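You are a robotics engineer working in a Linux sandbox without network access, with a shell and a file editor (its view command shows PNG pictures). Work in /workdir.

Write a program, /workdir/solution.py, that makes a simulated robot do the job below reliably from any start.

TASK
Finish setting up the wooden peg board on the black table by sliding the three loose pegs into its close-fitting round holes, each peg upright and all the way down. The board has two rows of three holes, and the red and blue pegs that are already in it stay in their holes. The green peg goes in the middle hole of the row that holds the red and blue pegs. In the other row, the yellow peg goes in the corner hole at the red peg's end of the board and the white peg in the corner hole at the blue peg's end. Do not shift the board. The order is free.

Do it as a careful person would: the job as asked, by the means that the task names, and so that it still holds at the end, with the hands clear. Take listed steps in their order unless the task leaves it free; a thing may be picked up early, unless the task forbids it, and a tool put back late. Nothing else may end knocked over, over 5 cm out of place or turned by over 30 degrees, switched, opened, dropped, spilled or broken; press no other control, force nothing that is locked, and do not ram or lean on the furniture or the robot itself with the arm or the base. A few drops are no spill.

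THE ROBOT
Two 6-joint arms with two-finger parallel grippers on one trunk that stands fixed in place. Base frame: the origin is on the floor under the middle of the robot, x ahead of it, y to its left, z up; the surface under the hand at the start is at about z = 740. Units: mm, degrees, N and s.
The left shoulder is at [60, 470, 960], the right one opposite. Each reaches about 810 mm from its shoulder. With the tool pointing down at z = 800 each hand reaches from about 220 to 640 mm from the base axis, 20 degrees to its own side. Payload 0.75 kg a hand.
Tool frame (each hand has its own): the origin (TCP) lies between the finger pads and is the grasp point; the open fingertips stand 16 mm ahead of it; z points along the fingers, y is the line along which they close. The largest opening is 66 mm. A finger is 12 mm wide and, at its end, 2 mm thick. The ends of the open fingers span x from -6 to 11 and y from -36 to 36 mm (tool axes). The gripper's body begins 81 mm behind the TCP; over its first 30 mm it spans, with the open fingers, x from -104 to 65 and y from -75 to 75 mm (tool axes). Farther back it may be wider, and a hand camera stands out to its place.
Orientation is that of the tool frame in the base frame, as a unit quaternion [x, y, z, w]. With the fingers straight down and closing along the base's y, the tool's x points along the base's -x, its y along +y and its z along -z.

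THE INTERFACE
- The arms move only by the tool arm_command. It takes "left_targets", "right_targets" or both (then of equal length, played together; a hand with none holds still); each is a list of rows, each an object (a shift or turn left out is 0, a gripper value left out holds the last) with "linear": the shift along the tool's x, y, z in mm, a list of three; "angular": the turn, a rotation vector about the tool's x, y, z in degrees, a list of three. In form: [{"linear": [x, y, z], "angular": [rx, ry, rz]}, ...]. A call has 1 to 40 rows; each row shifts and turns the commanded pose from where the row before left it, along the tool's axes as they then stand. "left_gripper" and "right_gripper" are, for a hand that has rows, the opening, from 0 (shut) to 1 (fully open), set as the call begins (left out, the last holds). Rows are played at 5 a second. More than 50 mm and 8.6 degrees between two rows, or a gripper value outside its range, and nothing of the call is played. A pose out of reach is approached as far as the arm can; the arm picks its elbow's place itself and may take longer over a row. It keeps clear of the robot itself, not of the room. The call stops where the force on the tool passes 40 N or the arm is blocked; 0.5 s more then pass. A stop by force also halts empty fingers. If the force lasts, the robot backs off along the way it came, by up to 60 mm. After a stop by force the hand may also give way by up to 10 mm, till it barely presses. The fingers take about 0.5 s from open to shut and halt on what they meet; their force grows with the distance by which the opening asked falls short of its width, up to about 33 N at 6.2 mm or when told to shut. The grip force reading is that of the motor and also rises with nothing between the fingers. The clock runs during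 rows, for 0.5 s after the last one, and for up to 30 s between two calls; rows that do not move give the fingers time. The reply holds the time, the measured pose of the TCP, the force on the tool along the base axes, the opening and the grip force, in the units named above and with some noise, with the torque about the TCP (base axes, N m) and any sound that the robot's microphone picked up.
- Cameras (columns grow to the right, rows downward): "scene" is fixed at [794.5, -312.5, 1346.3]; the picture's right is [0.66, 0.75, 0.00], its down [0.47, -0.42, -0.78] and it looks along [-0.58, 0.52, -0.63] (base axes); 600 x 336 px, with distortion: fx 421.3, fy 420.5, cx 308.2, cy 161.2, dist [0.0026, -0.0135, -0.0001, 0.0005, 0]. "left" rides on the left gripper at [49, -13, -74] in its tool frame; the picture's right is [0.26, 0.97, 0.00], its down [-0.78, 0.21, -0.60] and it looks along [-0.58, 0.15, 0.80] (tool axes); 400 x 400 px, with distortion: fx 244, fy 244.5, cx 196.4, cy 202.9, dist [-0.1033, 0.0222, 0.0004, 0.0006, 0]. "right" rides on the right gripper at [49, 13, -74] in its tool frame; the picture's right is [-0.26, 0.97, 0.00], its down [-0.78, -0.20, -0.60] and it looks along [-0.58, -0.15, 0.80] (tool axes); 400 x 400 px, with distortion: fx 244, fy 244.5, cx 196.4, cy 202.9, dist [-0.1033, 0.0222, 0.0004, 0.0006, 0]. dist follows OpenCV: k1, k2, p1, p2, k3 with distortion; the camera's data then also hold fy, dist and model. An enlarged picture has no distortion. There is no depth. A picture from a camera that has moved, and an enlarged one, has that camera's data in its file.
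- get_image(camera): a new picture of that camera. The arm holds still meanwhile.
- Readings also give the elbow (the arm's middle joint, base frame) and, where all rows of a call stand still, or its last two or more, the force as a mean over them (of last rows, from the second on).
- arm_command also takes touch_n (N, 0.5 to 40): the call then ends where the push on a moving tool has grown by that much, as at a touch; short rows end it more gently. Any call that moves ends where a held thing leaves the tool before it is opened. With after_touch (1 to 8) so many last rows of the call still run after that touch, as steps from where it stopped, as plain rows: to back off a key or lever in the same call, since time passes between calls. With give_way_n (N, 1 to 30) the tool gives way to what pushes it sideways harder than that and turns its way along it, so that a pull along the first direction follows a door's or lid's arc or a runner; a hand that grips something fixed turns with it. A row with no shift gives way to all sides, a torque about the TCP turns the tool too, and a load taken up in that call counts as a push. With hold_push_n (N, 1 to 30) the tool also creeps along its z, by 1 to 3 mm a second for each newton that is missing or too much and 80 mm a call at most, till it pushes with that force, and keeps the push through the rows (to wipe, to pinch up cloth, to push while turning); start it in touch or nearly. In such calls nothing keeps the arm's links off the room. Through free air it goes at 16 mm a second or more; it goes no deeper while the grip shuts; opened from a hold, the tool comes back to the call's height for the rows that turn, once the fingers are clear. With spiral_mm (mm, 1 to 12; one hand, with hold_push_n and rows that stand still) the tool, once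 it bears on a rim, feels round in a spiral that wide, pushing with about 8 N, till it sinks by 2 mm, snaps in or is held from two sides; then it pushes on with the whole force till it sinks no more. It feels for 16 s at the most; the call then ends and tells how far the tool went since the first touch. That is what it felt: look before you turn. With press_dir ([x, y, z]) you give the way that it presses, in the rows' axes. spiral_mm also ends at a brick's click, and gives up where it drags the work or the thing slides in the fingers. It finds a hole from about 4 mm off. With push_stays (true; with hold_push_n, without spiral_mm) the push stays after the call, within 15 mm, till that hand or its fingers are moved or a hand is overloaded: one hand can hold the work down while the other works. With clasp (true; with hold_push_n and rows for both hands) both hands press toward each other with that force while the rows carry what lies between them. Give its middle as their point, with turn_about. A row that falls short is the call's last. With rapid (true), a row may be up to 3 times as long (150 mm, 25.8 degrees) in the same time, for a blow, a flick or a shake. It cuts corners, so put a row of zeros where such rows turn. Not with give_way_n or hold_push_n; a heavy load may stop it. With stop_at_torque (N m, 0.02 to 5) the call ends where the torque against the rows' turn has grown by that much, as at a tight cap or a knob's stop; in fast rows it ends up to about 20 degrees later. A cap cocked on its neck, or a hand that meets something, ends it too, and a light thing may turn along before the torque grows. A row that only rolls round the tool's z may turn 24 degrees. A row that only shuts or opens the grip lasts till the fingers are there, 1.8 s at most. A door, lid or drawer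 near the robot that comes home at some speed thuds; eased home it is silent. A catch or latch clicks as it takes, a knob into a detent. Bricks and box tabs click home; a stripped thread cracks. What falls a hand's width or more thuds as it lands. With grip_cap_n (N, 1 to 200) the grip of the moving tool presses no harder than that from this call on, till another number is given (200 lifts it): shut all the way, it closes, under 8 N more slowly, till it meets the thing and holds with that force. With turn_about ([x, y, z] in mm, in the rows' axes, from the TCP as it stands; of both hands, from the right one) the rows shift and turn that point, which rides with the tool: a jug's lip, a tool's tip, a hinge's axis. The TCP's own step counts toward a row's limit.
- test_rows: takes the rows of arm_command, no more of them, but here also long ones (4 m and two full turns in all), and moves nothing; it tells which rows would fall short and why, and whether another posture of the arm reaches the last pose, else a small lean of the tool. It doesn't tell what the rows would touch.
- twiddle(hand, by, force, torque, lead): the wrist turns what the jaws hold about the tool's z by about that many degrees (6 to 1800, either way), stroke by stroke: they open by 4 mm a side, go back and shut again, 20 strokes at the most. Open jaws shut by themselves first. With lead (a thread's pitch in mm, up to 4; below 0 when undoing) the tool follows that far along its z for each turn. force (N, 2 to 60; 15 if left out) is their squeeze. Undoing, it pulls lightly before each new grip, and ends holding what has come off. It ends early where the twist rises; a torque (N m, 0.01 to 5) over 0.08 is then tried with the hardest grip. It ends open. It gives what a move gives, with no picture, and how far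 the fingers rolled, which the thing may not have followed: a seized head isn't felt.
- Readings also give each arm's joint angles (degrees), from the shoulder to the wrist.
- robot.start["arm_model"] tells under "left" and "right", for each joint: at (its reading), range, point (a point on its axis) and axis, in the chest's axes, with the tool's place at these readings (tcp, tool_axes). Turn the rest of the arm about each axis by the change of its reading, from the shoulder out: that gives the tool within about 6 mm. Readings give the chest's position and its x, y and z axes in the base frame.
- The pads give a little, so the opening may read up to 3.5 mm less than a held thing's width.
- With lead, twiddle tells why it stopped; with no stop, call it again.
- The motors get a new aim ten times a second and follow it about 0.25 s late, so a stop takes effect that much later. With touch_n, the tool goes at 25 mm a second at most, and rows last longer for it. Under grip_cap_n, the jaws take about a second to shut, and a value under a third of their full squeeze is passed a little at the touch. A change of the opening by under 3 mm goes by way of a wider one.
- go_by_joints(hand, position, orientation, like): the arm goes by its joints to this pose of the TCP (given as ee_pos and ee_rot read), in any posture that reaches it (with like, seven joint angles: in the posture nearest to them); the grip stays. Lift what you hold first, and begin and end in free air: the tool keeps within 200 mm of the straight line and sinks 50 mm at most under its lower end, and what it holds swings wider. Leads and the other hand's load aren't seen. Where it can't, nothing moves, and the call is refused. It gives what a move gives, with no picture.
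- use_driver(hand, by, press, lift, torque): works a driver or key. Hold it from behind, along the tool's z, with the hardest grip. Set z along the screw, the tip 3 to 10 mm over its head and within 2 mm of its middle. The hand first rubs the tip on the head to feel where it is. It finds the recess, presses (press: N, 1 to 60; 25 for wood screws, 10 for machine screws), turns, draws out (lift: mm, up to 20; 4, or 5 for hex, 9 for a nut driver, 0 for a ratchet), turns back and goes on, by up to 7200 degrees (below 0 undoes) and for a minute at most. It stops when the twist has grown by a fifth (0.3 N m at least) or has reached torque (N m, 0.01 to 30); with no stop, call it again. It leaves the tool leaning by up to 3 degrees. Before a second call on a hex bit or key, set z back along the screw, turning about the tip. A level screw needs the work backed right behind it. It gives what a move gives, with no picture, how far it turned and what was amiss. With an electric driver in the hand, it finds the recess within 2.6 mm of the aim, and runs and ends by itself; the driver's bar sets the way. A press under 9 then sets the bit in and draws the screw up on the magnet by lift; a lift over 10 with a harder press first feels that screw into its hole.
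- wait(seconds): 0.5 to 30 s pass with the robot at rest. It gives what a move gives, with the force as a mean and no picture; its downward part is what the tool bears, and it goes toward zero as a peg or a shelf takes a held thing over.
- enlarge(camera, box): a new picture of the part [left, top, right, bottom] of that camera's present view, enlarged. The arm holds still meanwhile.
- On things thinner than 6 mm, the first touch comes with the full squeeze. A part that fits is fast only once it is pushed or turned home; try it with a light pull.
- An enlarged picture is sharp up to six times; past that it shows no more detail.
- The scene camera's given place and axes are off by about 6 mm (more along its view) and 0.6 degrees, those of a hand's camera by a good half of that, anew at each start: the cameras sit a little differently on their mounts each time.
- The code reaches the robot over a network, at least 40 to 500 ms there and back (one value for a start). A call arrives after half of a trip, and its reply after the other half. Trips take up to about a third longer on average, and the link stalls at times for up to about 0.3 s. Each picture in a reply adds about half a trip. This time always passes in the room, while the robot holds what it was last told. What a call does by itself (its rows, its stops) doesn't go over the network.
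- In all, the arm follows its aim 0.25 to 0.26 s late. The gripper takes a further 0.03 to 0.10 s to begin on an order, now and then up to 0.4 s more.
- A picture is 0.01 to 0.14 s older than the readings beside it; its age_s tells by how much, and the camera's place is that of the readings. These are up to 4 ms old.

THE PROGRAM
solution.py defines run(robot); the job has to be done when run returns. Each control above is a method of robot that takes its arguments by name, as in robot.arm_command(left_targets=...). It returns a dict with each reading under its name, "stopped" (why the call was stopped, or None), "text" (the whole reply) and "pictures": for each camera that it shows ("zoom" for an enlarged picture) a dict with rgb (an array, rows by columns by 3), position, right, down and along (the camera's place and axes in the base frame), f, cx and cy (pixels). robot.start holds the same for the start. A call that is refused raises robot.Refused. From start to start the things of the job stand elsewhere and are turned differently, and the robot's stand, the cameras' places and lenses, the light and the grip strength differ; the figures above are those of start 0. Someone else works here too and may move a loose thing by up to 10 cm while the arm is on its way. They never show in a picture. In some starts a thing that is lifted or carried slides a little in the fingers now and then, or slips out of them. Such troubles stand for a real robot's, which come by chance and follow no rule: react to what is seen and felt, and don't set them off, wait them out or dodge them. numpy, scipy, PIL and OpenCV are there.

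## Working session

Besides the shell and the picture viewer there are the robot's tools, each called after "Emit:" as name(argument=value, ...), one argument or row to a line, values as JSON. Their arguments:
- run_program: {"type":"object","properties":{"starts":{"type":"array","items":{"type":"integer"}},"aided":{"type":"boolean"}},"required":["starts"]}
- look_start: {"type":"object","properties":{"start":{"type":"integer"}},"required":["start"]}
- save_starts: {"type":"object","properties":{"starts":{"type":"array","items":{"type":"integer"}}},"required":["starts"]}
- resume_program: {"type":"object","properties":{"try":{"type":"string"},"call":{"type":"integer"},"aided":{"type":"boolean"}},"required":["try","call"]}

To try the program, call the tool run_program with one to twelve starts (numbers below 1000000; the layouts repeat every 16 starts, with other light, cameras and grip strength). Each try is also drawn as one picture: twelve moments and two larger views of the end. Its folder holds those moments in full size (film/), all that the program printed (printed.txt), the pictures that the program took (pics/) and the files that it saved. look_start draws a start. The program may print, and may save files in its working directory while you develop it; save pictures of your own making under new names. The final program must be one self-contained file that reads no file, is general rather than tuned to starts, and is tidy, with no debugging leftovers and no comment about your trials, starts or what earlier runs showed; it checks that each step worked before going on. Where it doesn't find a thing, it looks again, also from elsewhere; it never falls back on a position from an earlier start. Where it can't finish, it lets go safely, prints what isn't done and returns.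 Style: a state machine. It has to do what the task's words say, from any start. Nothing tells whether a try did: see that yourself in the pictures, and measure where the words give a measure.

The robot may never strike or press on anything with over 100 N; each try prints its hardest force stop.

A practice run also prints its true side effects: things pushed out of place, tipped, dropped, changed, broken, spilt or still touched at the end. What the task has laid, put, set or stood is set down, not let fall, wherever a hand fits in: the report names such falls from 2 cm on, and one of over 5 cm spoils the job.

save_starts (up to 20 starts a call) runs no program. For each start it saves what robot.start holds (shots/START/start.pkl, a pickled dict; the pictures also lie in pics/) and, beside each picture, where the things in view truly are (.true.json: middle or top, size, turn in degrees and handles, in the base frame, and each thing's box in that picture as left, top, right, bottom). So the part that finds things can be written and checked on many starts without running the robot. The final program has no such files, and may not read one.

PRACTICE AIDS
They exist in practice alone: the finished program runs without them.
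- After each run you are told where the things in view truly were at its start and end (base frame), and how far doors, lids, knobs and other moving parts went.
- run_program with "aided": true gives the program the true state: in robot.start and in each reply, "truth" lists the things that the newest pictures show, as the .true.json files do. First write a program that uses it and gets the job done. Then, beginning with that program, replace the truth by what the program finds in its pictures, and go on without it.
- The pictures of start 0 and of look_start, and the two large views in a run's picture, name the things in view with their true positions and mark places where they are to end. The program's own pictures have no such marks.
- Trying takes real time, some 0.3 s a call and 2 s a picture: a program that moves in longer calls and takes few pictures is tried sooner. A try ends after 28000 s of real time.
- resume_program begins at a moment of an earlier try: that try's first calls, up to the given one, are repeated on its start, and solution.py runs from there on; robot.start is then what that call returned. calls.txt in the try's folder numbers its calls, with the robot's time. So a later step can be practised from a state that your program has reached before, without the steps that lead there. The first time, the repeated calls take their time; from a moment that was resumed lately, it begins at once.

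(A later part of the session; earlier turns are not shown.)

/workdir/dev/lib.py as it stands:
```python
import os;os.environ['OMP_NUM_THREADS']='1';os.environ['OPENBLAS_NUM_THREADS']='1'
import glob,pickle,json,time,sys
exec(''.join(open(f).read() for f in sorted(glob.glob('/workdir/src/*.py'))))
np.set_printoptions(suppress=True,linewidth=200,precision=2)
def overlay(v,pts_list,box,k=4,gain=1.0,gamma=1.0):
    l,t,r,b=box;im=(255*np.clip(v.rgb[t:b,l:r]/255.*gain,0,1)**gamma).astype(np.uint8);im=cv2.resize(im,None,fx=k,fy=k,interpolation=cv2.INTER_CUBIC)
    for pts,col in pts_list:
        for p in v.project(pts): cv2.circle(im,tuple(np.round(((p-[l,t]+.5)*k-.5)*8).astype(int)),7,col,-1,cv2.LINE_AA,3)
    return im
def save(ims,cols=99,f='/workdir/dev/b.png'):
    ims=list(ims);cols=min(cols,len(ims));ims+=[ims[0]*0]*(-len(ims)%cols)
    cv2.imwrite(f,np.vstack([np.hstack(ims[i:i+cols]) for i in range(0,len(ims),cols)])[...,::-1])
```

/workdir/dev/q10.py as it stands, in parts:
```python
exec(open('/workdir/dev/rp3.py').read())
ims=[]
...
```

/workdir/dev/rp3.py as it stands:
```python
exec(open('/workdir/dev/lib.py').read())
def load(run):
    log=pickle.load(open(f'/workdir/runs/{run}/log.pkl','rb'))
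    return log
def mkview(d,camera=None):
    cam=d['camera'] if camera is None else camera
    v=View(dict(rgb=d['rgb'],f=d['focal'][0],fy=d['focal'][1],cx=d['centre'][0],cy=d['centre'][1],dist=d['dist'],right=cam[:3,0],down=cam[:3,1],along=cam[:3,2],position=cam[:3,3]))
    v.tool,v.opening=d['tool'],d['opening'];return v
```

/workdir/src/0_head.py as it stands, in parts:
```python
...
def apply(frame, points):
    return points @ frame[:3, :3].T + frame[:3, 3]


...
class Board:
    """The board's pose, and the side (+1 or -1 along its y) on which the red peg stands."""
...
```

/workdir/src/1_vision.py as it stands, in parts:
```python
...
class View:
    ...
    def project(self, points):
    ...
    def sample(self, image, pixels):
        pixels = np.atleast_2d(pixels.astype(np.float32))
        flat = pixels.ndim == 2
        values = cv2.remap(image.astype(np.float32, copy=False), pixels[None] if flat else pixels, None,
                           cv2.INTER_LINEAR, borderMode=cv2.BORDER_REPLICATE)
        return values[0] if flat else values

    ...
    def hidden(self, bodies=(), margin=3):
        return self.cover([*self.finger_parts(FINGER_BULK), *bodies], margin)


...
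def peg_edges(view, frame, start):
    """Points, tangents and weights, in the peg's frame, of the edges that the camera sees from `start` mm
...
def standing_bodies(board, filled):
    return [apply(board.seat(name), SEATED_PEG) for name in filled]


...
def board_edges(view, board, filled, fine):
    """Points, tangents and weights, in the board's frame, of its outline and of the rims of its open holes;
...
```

```bash
cd /workdir && grep -n "" runs/015_start15/trace.txt | sed -n '/carry white/,/set_down/p' | cut -c1-170 | head -190
```

```text
95:[109] carry white right tcp [ 252.1 -144.3  835.2] w 17.4 grip [ 8.9 -0.2 50.5] 7.2
96:[114]       ~ travel want [81.7 37.6 -0. ] err [-2.9 -0.2 -3.4] [ 0.3 -0.2 -0.1] b -0.0 -0.5 -0.1 0.6 0.1 -0.3 tr 1.01 F12
97:[114]     fit_peg v145 white [259.2 -54.9 780.2] d[ 0.3  0.4 -1. ] ax[0.8 0.6] ag 0.75
98:[114]     fit_peg v145 white [259.2 -54.9 780.2] d[ 0.3  0.4 -1. ] ax[0.8 0.6] ag 0.75
99:[114]     fit_board v145 [286.6  -2.6 763.7] n[-0.2  0.2] yaw 2.5 ag 0.61
100:[114]     fit_board v145 [287.7  -1.5 757.4] n[0.5 1.1] yaw 2.4 ag 0.72
101:[114]     find_board v145 None
102:[117]       ~ travel want [ 7.7 -4.8 -2.9] err [ 0.4 -1.4 -0.8] [0.  0.  0.2] b 0.0 -0.6 -0.1 0.6 0.1 -0.3 tr 0.98 F5
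103:[117]     fit_peg v154 white [269.3 -49.  782.9] d[ 0.1  0.1 -0.3] ax[0.1 0.2] ag 0.86
104:[117]     fit_peg v154 white [269.3 -49.  782.9] d[ 0.1  0.1 -0.3] ax[0.1 0.2] ag 0.86
105:[117]     fit_board v154 [284.5  -1.2 771.1] n[0.3 0.2] yaw 2.1 ag 0.75
106:[117]     fit_board v154 [284.   -1.7 773.2] n[-0.   0.1] yaw 2.3 ag 0.90
107:[117] align white right tcp [268.  -47.9 828.2] w 17.4 grip [ 8.4 -0.3 51.9] 8.2
108:[121]       ~ trim want [-0.3  5.   0. ] err [-1.4  0.2  0. ]  b 0.0 -0.6 -0.1 0.7 -0.1 -0.3 tr 0.98 F1
109:[124]       ~ trim want [ 1.4 -0.2  0. ] err [1.6 0.2 0.4]  b 0.0 -0.6 -0.1 0.7 0.2 -0.3 tr 0.98 F8
110:[127]       ~ trim want [-1.5 -0.2  0. ] err [ 0.4  0.7 -0.4]  b 0.0 -0.6 -0.1 0.5 0.3 -0.3 tr 0.98 F4
111:[130]       ~ trim want [-0.6 -0.7  0. ] err [-0.9 -0.2 -0.3]  b 0.0 -0.6 -0.1 0.6 0.2 -0.3 tr 0.98 F3
112:[132]       ~ trim want [0.8 0.2 0. ] err [ 0.3  0.3 -0.2]  b 0.0 -0.6 -0.1 0.6 0.3 -0.3 tr 0.98 F4
113:[132]     fit_peg v170 white [264.3 -46.9 775. ] d[ 0.2  0.  -0.2] ax[ 1.1 -0.2] ag 0.81
114:[132]     fit_peg v170 white [264.3 -46.9 775. ] d[ 0.2  0.  -0.2] ax[ 1.1 -0.2] ag 0.81
115:[132]     fit_board v170 [283.4  -1.1 765.6] n[0.6 0.1] yaw 2.4 ag 0.82
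116:[132]     fit_board v170 [283.6  -1.1 764.9] n[1.1 0. ] yaw 2.3 ag 0.79
117:[132]     find_board v170 [281.4  -7.  766. ]
118:[132]     fit_board v170 [283.5  -1.1 765.2] n[ 1.2 -0. ] yaw 2.4 ag 0.78
119:[132] enter white right tcp [264.1 -46.3 827.9] w 18.4 grip [ 8.3 -0.5 52.2] 8.4
120:[132]     foot-mouth [1.9 3.1 9. ] tilt [ 0.5 -0.4]
121:[136]       ~ slide want [ -6.5  -0.2 -16. ] err [1.4 0.4 5. ]  b 0.0 -0.3 -0.1 0.6 0.3 -0.3 tr 1.09 F8
122:[138]       ~ slide want [-2.2 -0.1 -5. ] err [-1.2  0.4 -1.7]  b 0.0 -0.4 -0.1 0.6 0.3 -0.3 tr 1.05 F11
123:[138]     fit_peg v182 white [263.2 -50.2 759.2] d[2.6 4.3 1.4] ax[-1.8 -3.5] ag 0.80
124:[138]     fit_peg v182 white [263.6 -49.9 759.5] d[3.  4.7 1.7] ax[-2.4 -4. ] ag 0.70
125:[138]     fit_board v182 [288.5  -1.  763. ] n[0. 0.] yaw 2.4 ag 0.75
126:[138]     fit_board v182 [288.6  -0.5 759.6] n[-1.7 -0.1] yaw 2.3 ag 0.86
127:[138] lift white right tcp [261.  -51.5 817.4] w 18.5 grip [ 3.2 -0.6 51.2] 1.9
128:[141]       ~ slide want [ 0.  0. 18.] err [-2.3 -0.  -3.1]  b 0.0 -0.5 -0.1 0.6 0.2 -0.3 tr 1.13 F9
129:[141]     fit_peg v190 white [261.5 -49.9 781.2] d[ 0.7  2.2 -0.1] ax[-1.2 -6.3] ag 0.83
130:[141]     fit_peg v190 white [261.5 -49.9 781.2] d[ 0.7  2.2 -0.1] ax[-1.2 -6.3] ag 0.83
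131:[141]     fit_board v190 [286.2  -0.3 765.6] n[0.  0.1] yaw 2.2 ag 0.74
132:[141]     fit_board v190 [283.7  -0.4 767.3] n[0.5 1.7] yaw 2.1 ag 0.96
133:[141] decide white right tcp [260.  -53.5 829.1] w 18.5 grip [ 1.  -0.1 51.5] 1.4
134:[141] carry white right tcp [260.  -53.5 829.1] w 18.5 grip [ 1.  -0.1 51.5] 1.4
135:[145]       ~ travel want [ 1.5 -0.5  6.1] err [-2.1  0.9 -1. ] [ 0.1 -0.2 -0.1] b -0.0 -0.5 -0.3 0.5 0.3 -0.2 tr 1.13 F12
136:[145]     fit_peg v198 white [261.1 -49.  783.4] d[-0.1  0.1  0.1] ax[ 0.1 -0.2] ag 0.67
137:[145]     fit_peg v198 white [261.1 -49.  783.4] d[-0.1  0.1  0.1] ax[ 0.1 -0.2] ag 0.67
138:[145]     fit_board v198 [290.7  -0.2 767.3] n[-0.3  0. ] yaw 1.6 ag 0.58
139:[145]     fit_board v198 [286.2  -0.2 773.6] n[-0.  -2.2] yaw 1.6 ag 0.82
140:[145] align white right tcp [261.8 -46.9 828.5] w 17.4 grip [ 0.9  0.  51.4] 1.7
141:[148]       ~ travel want [ 3.6 -3.  -3.8] err [-1.7  1.2 -2.6] [ 0.3 -0.2 -0.1] b -0.1 -0.6 -0.4 0.5 0.3 -0.2 tr 1.15 F6
142:[151]       ~ trim want [ 0.7 -1.2  0. ] err [0.9 0.4 0.7]  b -0.1 -0.6 -0.4 0.4 0.4 -0.2 tr 1.15 F3
143:[154]       ~ trim want [-0.6 -0.4  0. ] err [-0.  -0.2  0.3]  b -0.1 -0.6 -0.4 0.4 0.4 -0.2 tr 1.15 F3
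144:[154]     fit_peg v210 white [264.9 -49.7 772.3] d[-0.  -0.1  0.3] ax[-0.4  0.2] ag 0.78
145:[154]     fit_peg v210 white [264.9 -49.7 772.3] d[-0.  -0.1  0.3] ax[-0.4  0.2] ag 0.78
146:[154]     fit_board v210 [285.4  -2.5 765.5] n[ 0.1 -0.1] yaw 1.7 ag 0.86
147:[158]       ~ trim want [0.4 0.8 0. ] err [ 0.1 -0.6  0.4]  b -0.1 -0.6 -0.4 0.6 0.3 -0.2 tr 1.15 F6
148:[161]       ~ trim want [0.1 0.6 0. ] err [ 0.1 -0.3  0.3]  b -0.1 -0.6 -0.4 0.7 0.3 -0.2 tr 1.15 F7
149:[161]     fit_peg v219 white [265.5 -49.2 773.8] d[-0.  -0.   0.2] ax[-0.7  0.2] ag 0.76
150:[161]     fit_peg v219 white [265.5 -49.2 773.8] d[-0.  -0.   0.2] ax[-0.7  0.2] ag 0.76
151:[161]     fit_board v219 [286.   -2.5 766.1] n[-0.  -0.1] yaw 1.7 ag 0.84
152:[161] enter white right tcp [265.5 -46.6 824.5] w 18.5 grip [ 1.1 -0.1 50.9] 2.0
153:[161]     foot-mouth [0.8 2.2 7.7] tilt [-0.7  0.4]
154:[164]       ~ slide want [ -6.   -0.1 -14.7] err [0.6 0.5 0.3]  b -0.1 -0.6 -0.4 0.7 0.3 -0.2 tr 1.13 F2
155:[164]     fit_peg v226 white [265.6 -51.9 759.7] d[3.3 2.  0.3] ax[-3.6 -1. ] ag 0.95
156:[164]     fit_peg v226 white [264.  -52.1 760.1] d[1.7 1.7 0.7] ax[-2.3 -0.9] ag 0.85
157:[164]     fit_board v226 [289.8  -3.1 766.7] n[-0.1 -0. ] yaw 1.7 ag 0.61
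158:[164]     fit_board v226 [290.7  -3.6 761.1] n[-0.1 -0.7] yaw 1.8 ag 0.68
159:[164]     find_board v226 None
160:[164] lift white right tcp [263.6 -50.  815.5] w 18.5 grip [-2.6 -0.8 50.5] 6.7
161:[167]       ~ slide want [ 0.  0. 19.] err [-1.5  0.5 -2. ]  b -0.1 -0.6 -0.4 0.6 0.4 -0.2 tr 1.14 F16
162:[167]     fit_peg v235 white [263.1 -53.3 782.1] d[-1.4  0.3 -0.3] ax[-2.2 -0.9] ag 0.83
163:[167]     fit_peg v235 white [263.1 -53.3 782.1] d[-1.4  0.3 -0.3] ax[-2.2 -0.9] ag 0.83
164:[167]     fit_board v235 [290.5  -4.1 765.7] n[ 0. -0.] yaw 1.8 ag 0.65
165:[167]     fit_board v235 [289.3  -4.4 764.5] n[-3.8 -2.2] yaw 2.1 ag 0.61
166:[167]     find_board v235 None
167:[167] decide white right tcp [262.5 -51.4 832.5] w 18.5 grip [-1.8  0.3 50.8] 6.0
168:[167] carry white right tcp [262.5 -51.4 832.5] w 18.5 grip [-1.8  0.3 50.8] 6.0
169:[167] align white right tcp [262.5 -51.4 832.5] w 18.5 grip [-1.8  0.3 50.8] 6.0
170:[170]       ~ travel want [ 5.7 -5.2 -8.2] err [-0.4  0.8  0.9] [-0.1 -0.1  0.1] b -0.1 -0.6 -0.5 0.6 0.5 -0.3 tr 1.18 F3
171:[173]       ~ trim want [ 0.8 -0.7  0. ] err [-0.4 -0.5  0.1]  b -0.1 -0.6 -0.5 0.7 0.3 -0.3 tr 1.18 F4
172:[176]       ~ trim want [0.4 0.5 0. ] err [0.3 0.5 0.2]  b -0.1 -0.6 -0.5 0.7 0.4 -0.3 tr 1.18 F3
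173:[179]       ~ trim want [-0.3 -0.5  0. ] err [0.1 0.3 0.3]  b -0.1 -0.6 -0.5 0.6 0.3 -0.3 tr 1.18 F2
174:[179]     fit_peg v250 white [270.  -50.  775.4] d[ 0.1 -0.3  0.1] ax[-0.4  0. ] ag 0.84
175:[179]     fit_peg v250 white [270.  -50.  775.4] d[ 0.1 -0.3  0.1] ax[-0.4  0. ] ag 0.84
176:[179]     fit_board v250 [285.5  -3.9 770.8] n[0.1 0.3] yaw 1.7 ag 0.92
177:[183]       ~ trim want [-3.8  4.5  0. ] err [0.8 1.2 0.1]  b -0.1 -0.6 -0.5 0.5 0.5 -0.3 tr 1.18 F11
178:[186]       ~ trim want [-0.7 -1.2  0. ] err [ 0.1  0.3 -0.1]  b -0.1 -0.6 -0.5 0.4 0.6 -0.3 tr 1.18 F3
179:[186]     fit_peg v259 white [264.3 -51.1 770.9] d[-0.   0.   0.3] ax[ 0.5 -0.1] ag 0.83
180:[186]     fit_peg v259 white [264.3 -51.1 770.9] d[-0.   0.   0.3] ax[ 0.5 -0.1] ag 0.83
181:[186]     fit_board v259 [288.   -4.1 763.4] n[-0.2 -0.1] yaw 1.7 ag 0.56
182:[186]     fit_board v259 [286.5  -4.2 765.2] n[-0.4 -1.2] yaw 1.6 ag 0.79
183:[186]     find_board v259 None
184:[190]       ~ trim want [ 0.5 -1.1  0. ] err [-0.5 -0.5  0.6]  b -0.1 -0.6 -0.5 0.5 0.5 -0.3 tr 1.18 F7
185:[193]       ~ trim want [0.7 0.5 0. ] err [1.7 0.2 0.9]  b -0.1 -0.6 -0.5 0.4 0.5 -0.3 tr 1.18 F11
186:[196]       ~ trim want [-1.4 -0.2  0. ] err [ 0.1 -0.1 -0.1]  b -0.1 -0.6 -0.5 0.5 0.6 -0.3 tr 1.18 F6
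187:[196]     fit_peg v272 white [265.3 -51.2 773.7] d[ 0.  -0.1  0.1] ax[0.4 1.1] ag 0.81
188:[196]     fit_peg v272 white [265.3 -51.2 773.7] d[ 0.  -0.1  0.1] ax[0.4 1.1] ag 0.81
189:[196]     fit_board v272 [285.6  -5.1 766.5] n[0.1 0.5] yaw 1.5 ag 0.77
190:[196]     fit_board v272 [285.2  -4.8 769.2] n[-3.4  0.7] yaw 1.9 ag 0.85
191:[198]       ~ travel want [-0.2  1.3  2.4] err [-1.5  0.6 -1.7] [0.5 0.1 0.4] b -0.1 -0.6 -0.5 0.5 0.5 -0.5 tr 1.21 F12
192:[201]       ~ trim want [ 0.8 -0.6  0. ] err [-1.  -0.1  0.4]  b -0.1 -0.6 -0.5 0.5 0.3 -0.5 tr 1.21 F6
193:[204]       ~ trim want [1.2 0.1 0. ] err [-0.  -0.2 -0. ]  b -0.1 -0.6 -0.5 0.6 0.3 -0.5 tr 1.21 F7
194:[204]     fit_peg v284 white [261.4 -51.2 772.5] d[ 0.   0.  -0.1] ax[-0.3  0.3] ag 0.80
195:[204]     fit_peg v284 white [261.4 -51.2 772.5] d[ 0.   0.  -0.1] ax[-0.3  0.3] ag 0.80
196:[204]     fit_board v284 [284.9  -4.  766. ] n[-0.2 -0. ] yaw 2.0 ag 0.49
197:[204]     fit_board v284 [283.2  -4.2 766.7] n[-3.1 -1.6] yaw 1.9 ag 0.77
198:[204]     find_board v284 None
199:[207]       ~ travel want [ 0.6 -0.7 -0.3] err [ 0.4 -0.1  0.5] [-0.1  0.   0. ] b -0.1 -0.6 -0.5 0.6 0.4 -0.5 tr 1.19 F6
200:[207]     fit_peg v293 white [260.  -51.5 774. ] d[ 0.1 -0.  -0.3] ax[-0.1  0.1] ag 0.83
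201:[207]     fit_peg v293 white [260.  -51.5 774. ] d[ 0.1 -0.  -0.3] ax[-0.1  0.1] ag 0.83
202:[207]     fit_board v293 [281.5  -5.2 765.4] n[-0.4 -0.1] yaw 2.5 ag 0.49
203:[207]     fit_board v293 [279.   -5.1 762.8] n[6.6 2.3] yaw 2.0 ag 0.87
204:[207] lift white right tcp [261.7 -49.1 823.4] w 18.5 grip [-1.7 -0.  50.7] 6.0
205:[210]       ~ slide want [ 0.   0.  11.2] err [0.7 0.5 1. ]  b -0.1 -0.6 -0.5 0.6 0.4 -0.5 tr 1.18 F3
206:[210]     fit_peg v301 white [265.4 -49.1 785.3] d[-0.1  0.1  0.1] ax[-6.5 -3.1] ag 0.74
207:[210]     fit_peg v301 white [265.4 -49.1 785.3] d[-0.1  0.1  0.1] ax[-6.5 -3.1] ag 0.74
208:[210]     fit_board v301 [285.7  -3.  766.2] n[-0.   0.1] yaw 2.1 ag 0.87
209:[210] decide white right tcp [261.4 -48.6 835.4] w 18.5 grip [-1.7  0.1 50.6] 6.1
210:[210] carry white right tcp [261.4 -48.6 835.4] w 18.5 grip [-1.7  0.1 50.6] 6.1
211:[210] align white right tcp [261.4 -48.6 835.4] w 18.5 grip [-1.7  0.1 50.6] 6.1
212:[214]       ~ travel want [ -0.8  -0.1 -11.4] err [1.7 1.3 3. ] [-0.3  0.2  0.1] b -0.2 -0.4 -0.4 0.6 0.4 -0.6 tr 1.23 F1
213:[216]       ~ trim want [-0.6 -1.2  0. ] err [ 0.   0.2 -0.1]  b -0.2 -0.4 -0.4 0.5 0.3 -0.6 tr 1.23 F10
214:[216]     fit_peg v310 white [265.6 -48.5 776.4] d[ 0.2 -0.2 -0.5] ax[-0.3  0.4] ag 0.77
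215:[216]     fit_peg v310 white [265.6 -48.5 776.4] d[ 0.2 -0.2 -0.5] ax[-0.3  0.4] ag 0.77
216:[216]     fit_board v310 [285.5  -3.2 766. ] n[ 0.2 -0.1] yaw 1.7 ag 0.64
217:[216]     fit_board v310 [285.5  -3.2 768.6] n[-4.3 -1. ] yaw 1.8 ag 0.87
218:[220]       ~ travel want [-1.8  0.7 -2.1] err [-0.2 -1.2 -2.9] [0.4 0.  0.1] b -0.1 -0.7 -0.4 0.6 0.4 -0.6 tr 1.33 F15
219:[222]       ~ trim want [-0.9  1.2  0. ] err [ 0.3 -0.3  0.1]  b -0.1 -0.7 -0.4 0.6 0.4 -0.6 tr 1.33 F3
220:[222]     fit_peg v320 white [260.1 -51.5 771.4] d[-0.   0.1  0.3] ax[0.2 0.3] ag 0.82
221:[222]     fit_peg v320 white [260.1 -51.5 771.4] d[-0.   0.1  0.3] ax[0.2 0.3] ag 0.82
222:[222]     fit_board v320 [284.   -3.9 765.8] n[-0.2 -0. ] yaw 2.1 ag 0.55
223:[222]     fit_board v320 [285.1  -5.3 754.2] n[-0.5 -2.2] yaw 2.3 ag 0.54
224:[222]     find_board v320 None
225:[222] lift white right tcp [262.  -48.5 821.7] w 18.5 grip [-1.8 -0.  50.8] 6.0
226:[226]       ~ slide want [ 0.  0. 13.] err [0.2 0.6 1. ]  b -0.1 -0.6 -0.4 0.7 0.3 -0.6 tr 1.29 F2
227:[226]     fit_peg v329 white [259.9 -51.  785.3] d[-0.1 -0.  -0. ] ax[-0.  -0.2] ag 0.70
228:[226]     fit_peg v329 white [259.9 -51.  785.3] d[-0.1 -0.  -0. ] ax[-0.  -0.2] ag 0.70
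229:[226]     fit_board v329 [280.4  -4.  765.4] n[-0.   0.1] yaw 2.0 ag 0.80
230:[226]     fit_board v329 [280.4  -3.8 767.5] n[-4.3 -0.2] yaw 2.2 ag 0.85
231:[226] decide white right tcp [261.4 -48.5 835.6] w 18.5 grip [-1.7 -0.  50.8] 6.0
232:[226] carry white right tcp [261.4 -48.5 835.6] w 18.5 grip [-1.7 -0.  50.8] 6.0
233:[226] align white right tcp [261.4 -48.5 835.6] w 18.5 grip [-1.7 -0.  50.8] 6.0
234:[229]       ~ travel want [  0.    1.3 -11.7] err [0.5 0.7 1.4] [ 0.1 -0.1 -0.2] b -0.2 -0.6 -0.3 0.6 0.2 -0.6 tr 1.29 F3
235:[232]       ~ trim want [-0.  -0.7  0. ] err [ 0.3 -0.6  0.3]  b -0.2 -0.6 -0.3 0.7 0.3 -0.6 tr 1.29 F9
236:[235]       ~ trim want [-0.2  0.6  0. ] err [-0.1 -0.4 -0.5]  b -0.2 -0.6 -0.3 0.6 0.3 -0.6 tr 1.29 F13
237:[235]     fit_peg v341 white [255.5 -50.6 774.9] d[ 0.2 -0.1 -0.1] ax[-0.   0.3] ag 0.74
238:[235]     fit_peg v341 white [255.5 -50.6 774.9] d[ 0.2 -0.1 -0.1] ax[-0.   0.3] ag 0.74
239:[235]     fit_board v341 [277.2  -3.8 766.3] n[-0.  -0.1] yaw 2.3 ag 0.53
240:[235]     fit_board v341 [277.2  -5.4 766. ] n[1.8 1.2] yaw -0.2 ag 0.33
241:[235]     find_board v341 None
242:[235] lift white right tcp [257.1 -47.7 825.4] w 18.5 grip [-1.8 -0.2 51. ] 5.9
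243:[238]       ~ slide want [0.  0.  9.5] err [ 0.1  0.  -0.2]  b -0.2 -0.6 -0.3 0.7 0.4 -0.6 tr 1.30 F6
244:[238]     fit_peg v350 white [255.4 -50.6 784.3] d[-0.1  0.1  0.1] ax[ 0.  -0.2] ag 0.73
245:[238]     fit_peg v350 white [255.4 -50.6 784.3] d[-0.1  0.1  0.1] ax[ 0.  -0.2] ag 0.73
246:[238]     fit_board v350 [276.1  -3.7 765.4] n[-0.1 -0. ] yaw 2.3 ag 0.70
247:[238]     fit_board v350 [276.2  -3.5 767.5] n[-5.4 -0.3] yaw 2.3 ag 0.85
248:[238] decide white right tcp [257.  -47.9 834.9] w 18.5 grip [-1.8 -0.  50.9] 5.9
249:[238] carry white right tcp [257.  -47.9 834.9] w 18.5 grip [-1.8 -0.  50.9] 5.9
250:[238] align white right tcp [257.  -47.9 834.9] w 18.5 grip [-1.8 -0.  50.9] 5.9
251:[241]       ~ travel want [ -0.4   1.2 -11.1] err [-0.  -1.   1.5] [0.2 0.1 0. ] b -0.2 -0.6 -0.2 0.6 0.2 -0.6 tr 1.30 F1
252:[244]       ~ trim want [0.6 1.  0. ] err [-0.1  0.   0.1]  b -0.2 -0.6 -0.2 0.7 0.2 -0.6 tr 1.30 F4
253:[244]     fit_peg v360 white [247.1 -52.9 775.7] d[-2.3 -3.  -0. ] ax[2.8 3.2] ag 0.61
254:[244]     fit_peg v360 white [247.2 -52.9 775.2] d[-2.3 -3.  -0.6] ax[3.  3.5] ag 0.61
255:[244]     fit_board v360 [267.7  -3.3 768.1] n[ 0.1 -0. ] yaw 2.4 ag 0.32
256:[244]     fit_board v360 [274.7  -3.  762.6] n[0.  0.1] yaw 2.7 ag 0.51
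257:[244]     find_board v360 None
258:[244] lift white right tcp [251.1 -47.2 825.9] w 18.5 grip [ 1.9 -0.8 51.3] 1.8
259:[247]       ~ slide want [0.  0.  8.9] err [-0.  -0.4  1.4]  b -0.2 -0.5 -0.2 0.8 0.1 -0.6 tr 1.26 F9
260:[247]     fit_peg v369 white [250.  -50.1 786.6] d[2.2 2.8 0.8] ax[-0.6  0.1] ag 0.73
261:[247]     fit_peg v369 white [250.  -50.1 786.7] d[2.2 2.7 0.9] ax[-0.7  0.1] ag 0.70
262:[247]     fit_board v369 [270.7  -2.9 765.1] n[-0. -0.] yaw 2.4 ag 0.68
263:[247]     fit_board v369 [271.   -2.8 763.6] n[ 2. -0.] yaw 2.4 ag 0.87
264:[247] decide white right tcp [251.4 -47.7 838.1] w 18.5 grip [-1.4 -0.1 50.1] 5.8
265:[247] carry white right tcp [251.4 -47.7 838.1] w 18.5 grip [-1.4 -0.1 50.1] 5.8
266:[251]       ~ travel want [-19.5 -21.5  -4. ] err [-0.3 -0.8 -1.4] [0.  0.1 0.1] b -0.2 -0.6 -0.2 0.8 0.2 -0.6 tr 1.30 F3
267:[251]     fit_peg v377 white [263.9 -77.9 782.3] d[ 0.4 -0.3 -0.5] ax[-1.9  0.1] ag 0.80
268:[251]     fit_peg v377 white [263.9 -77.9 782.3] d[ 0.4 -0.3 -0.5] ax[-1.9  0.1] ag 0.80
269:[251]     fit_board v377 [273.1  -2.7 767.5] n[ 0.1 -0.1] yaw 2.4 ag 0.71
270:[251]     fit_board v377 [272.6  -3.  766.4] n[4.  0.4] yaw 2.6 ag 0.60
271:[251]     find_board v377 None
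272:[256]       ~ travel want [ -1.5 -90.    3.3] err [-0.1  0.6 -1.5] [-0.1 -0.2 -0.2] b -0.1 -0.6 -0.3 0.6 0.4 -0.5 tr 1.30 F5
273:[256]     fit_peg v386 white [ 342.2 -120.5  783.9] d[-0.5  0.1  1. ] ax[-0.9 -0.4] ag 0.91
274:[256]     fit_peg v386 white [ 342.2 -120.5  783.9] d[-0.5  0.1  1. ] ax[-0.9 -0.4] ag 0.91
275:[256]     fit_board v386 [267.8  -2.8 765.2] n[0.1 0. ] yaw 2.6 ag 0.40
276:[256]     fit_board v386 [268.4  -4.8 774.5] n[8.7 4.2] yaw 1.3 ag 0.87
277:[260]       ~ travel want [  4.6 -59.1   6.5] err [0.3 2.5 0.7] [-0.5 -0.4 -0. ] b -0.1 -0.5 -0.3 0.4 0.4 -0.4 tr 1.35 F2
278:[260]     fit_peg v394 white [ 396.9 -149.3  784. ] d[-0.1 -0.5 -0.9] ax[0.3 0.1] ag 0.99
279:[260]     fit_peg v394 white [ 396.9 -149.3  784. ] d[-0.1 -0.5 -0.9] ax[0.3 0.1] ag 0.99
280:[260] set_down white right tcp [ 399.4 -146.2  834.2] w 17.6 grip [-0.8 -0.5 50.6] 5.8
308:[300] carry white right tcp [ 397.6 -152.2  834.9] w 17.6 grip [ 9.5  0.3 50.7] 9.6
309:[304]       ~ travel want [-24.   86.7   0.7] err [ 0.9 -1.6  0.8] [0.1 0.4 0.1] b -0.2 -0.4 -0.3 0.5 0.4 -0.3 tr 1.20 F1
310:[304]     fit_peg v446 white [ 323.4 -105.8  785.7] d[-0.2 -0.1  0.6] ax[-1. -1.] ag 0.90
311:[304]     fit_peg v446 white [ 323.4 -105.8  785.7] d[-0.2 -0.1  0.6] ax[-1. -1.] ag 0.90
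```

View /workdir/runs/015_start15/film.png

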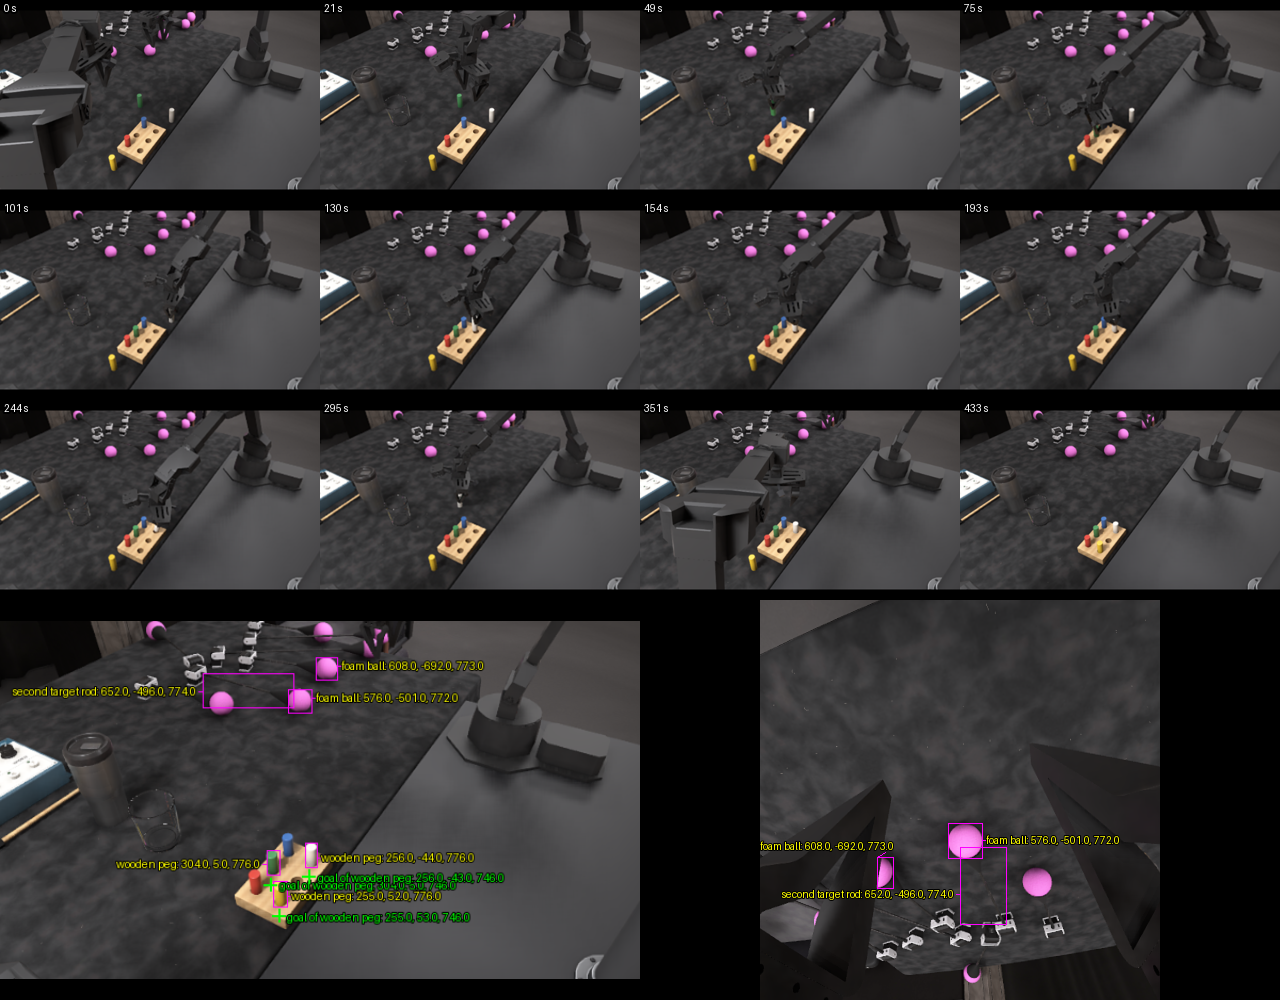

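```bash
cd /workdir && cat dev/q10.py; cat > dev/q11.py <<'E'
exec(open('/workdir/dev/rp3.py').read())
ims=[]
for a in sys.argv[1:]:
  run_,ids=a.split(':');log=load(run_)
  for i in map(int,ids.split(',')):
    es=[e for k,e in log if k=='fit_board' and e['view']==i];e=max(es,key=lambda e:e['res'][1])
    v=mkview(log[i][1],e['camera']);b=Board(*e['res'][0][1:]);filled=e['args'][1]
    p,t,w=board_edges(v,b,filled,True);P=apply(b.frame,p)
    hid=v.hidden([*standing_bodies(b,filled),*e['args'][2]],3);ok=(v.sample(hid,v.project(P))<.5)&(w>0)
    ov=[(P[ok],(255,0,255))]
    ps=[e for k,e in log if k=='fit_peg' and e['view']==i]
    if ps:
        f=max(ps,key=lambda e:e['res'][1])['res'][0];ov.append((apply(f,peg_edges(v,f,0)[0]),(0,255,255)))
    im=overlay(v,ov,(0,0,400,400),2,gamma=.7);cv2.putText(im,f'{i} {e["res"][1]:.2f}',(10,30),0,1,(0,255,0),2);ims.append(im)
save(ims,2)
E
python3 dev/q11.py 015_start15:170,182,219,293
```

```text
exec(open('/workdir/dev/rp3.py').read())
ims=[]
for arg in sys.argv[1:]:
    r,ids=arg.split(':');log=load(r)
    for i in ids.split(','):
        es=[e for k,e in log if k=='fit_peg' and e['view']==int(i)]
        v=mkview(log[int(i)][1],es[0]['camera']);out=[]
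        for e,col in zip(es,((255,0,255),(0,255,255))):
            f=e['res'][0];out.append((apply(f,peg_edges(v,f,e['args'][5])[0]),col))
        ims.append(overlay(v,out,(145,60,255,290),3,gamma=.7))
save(ims)
```

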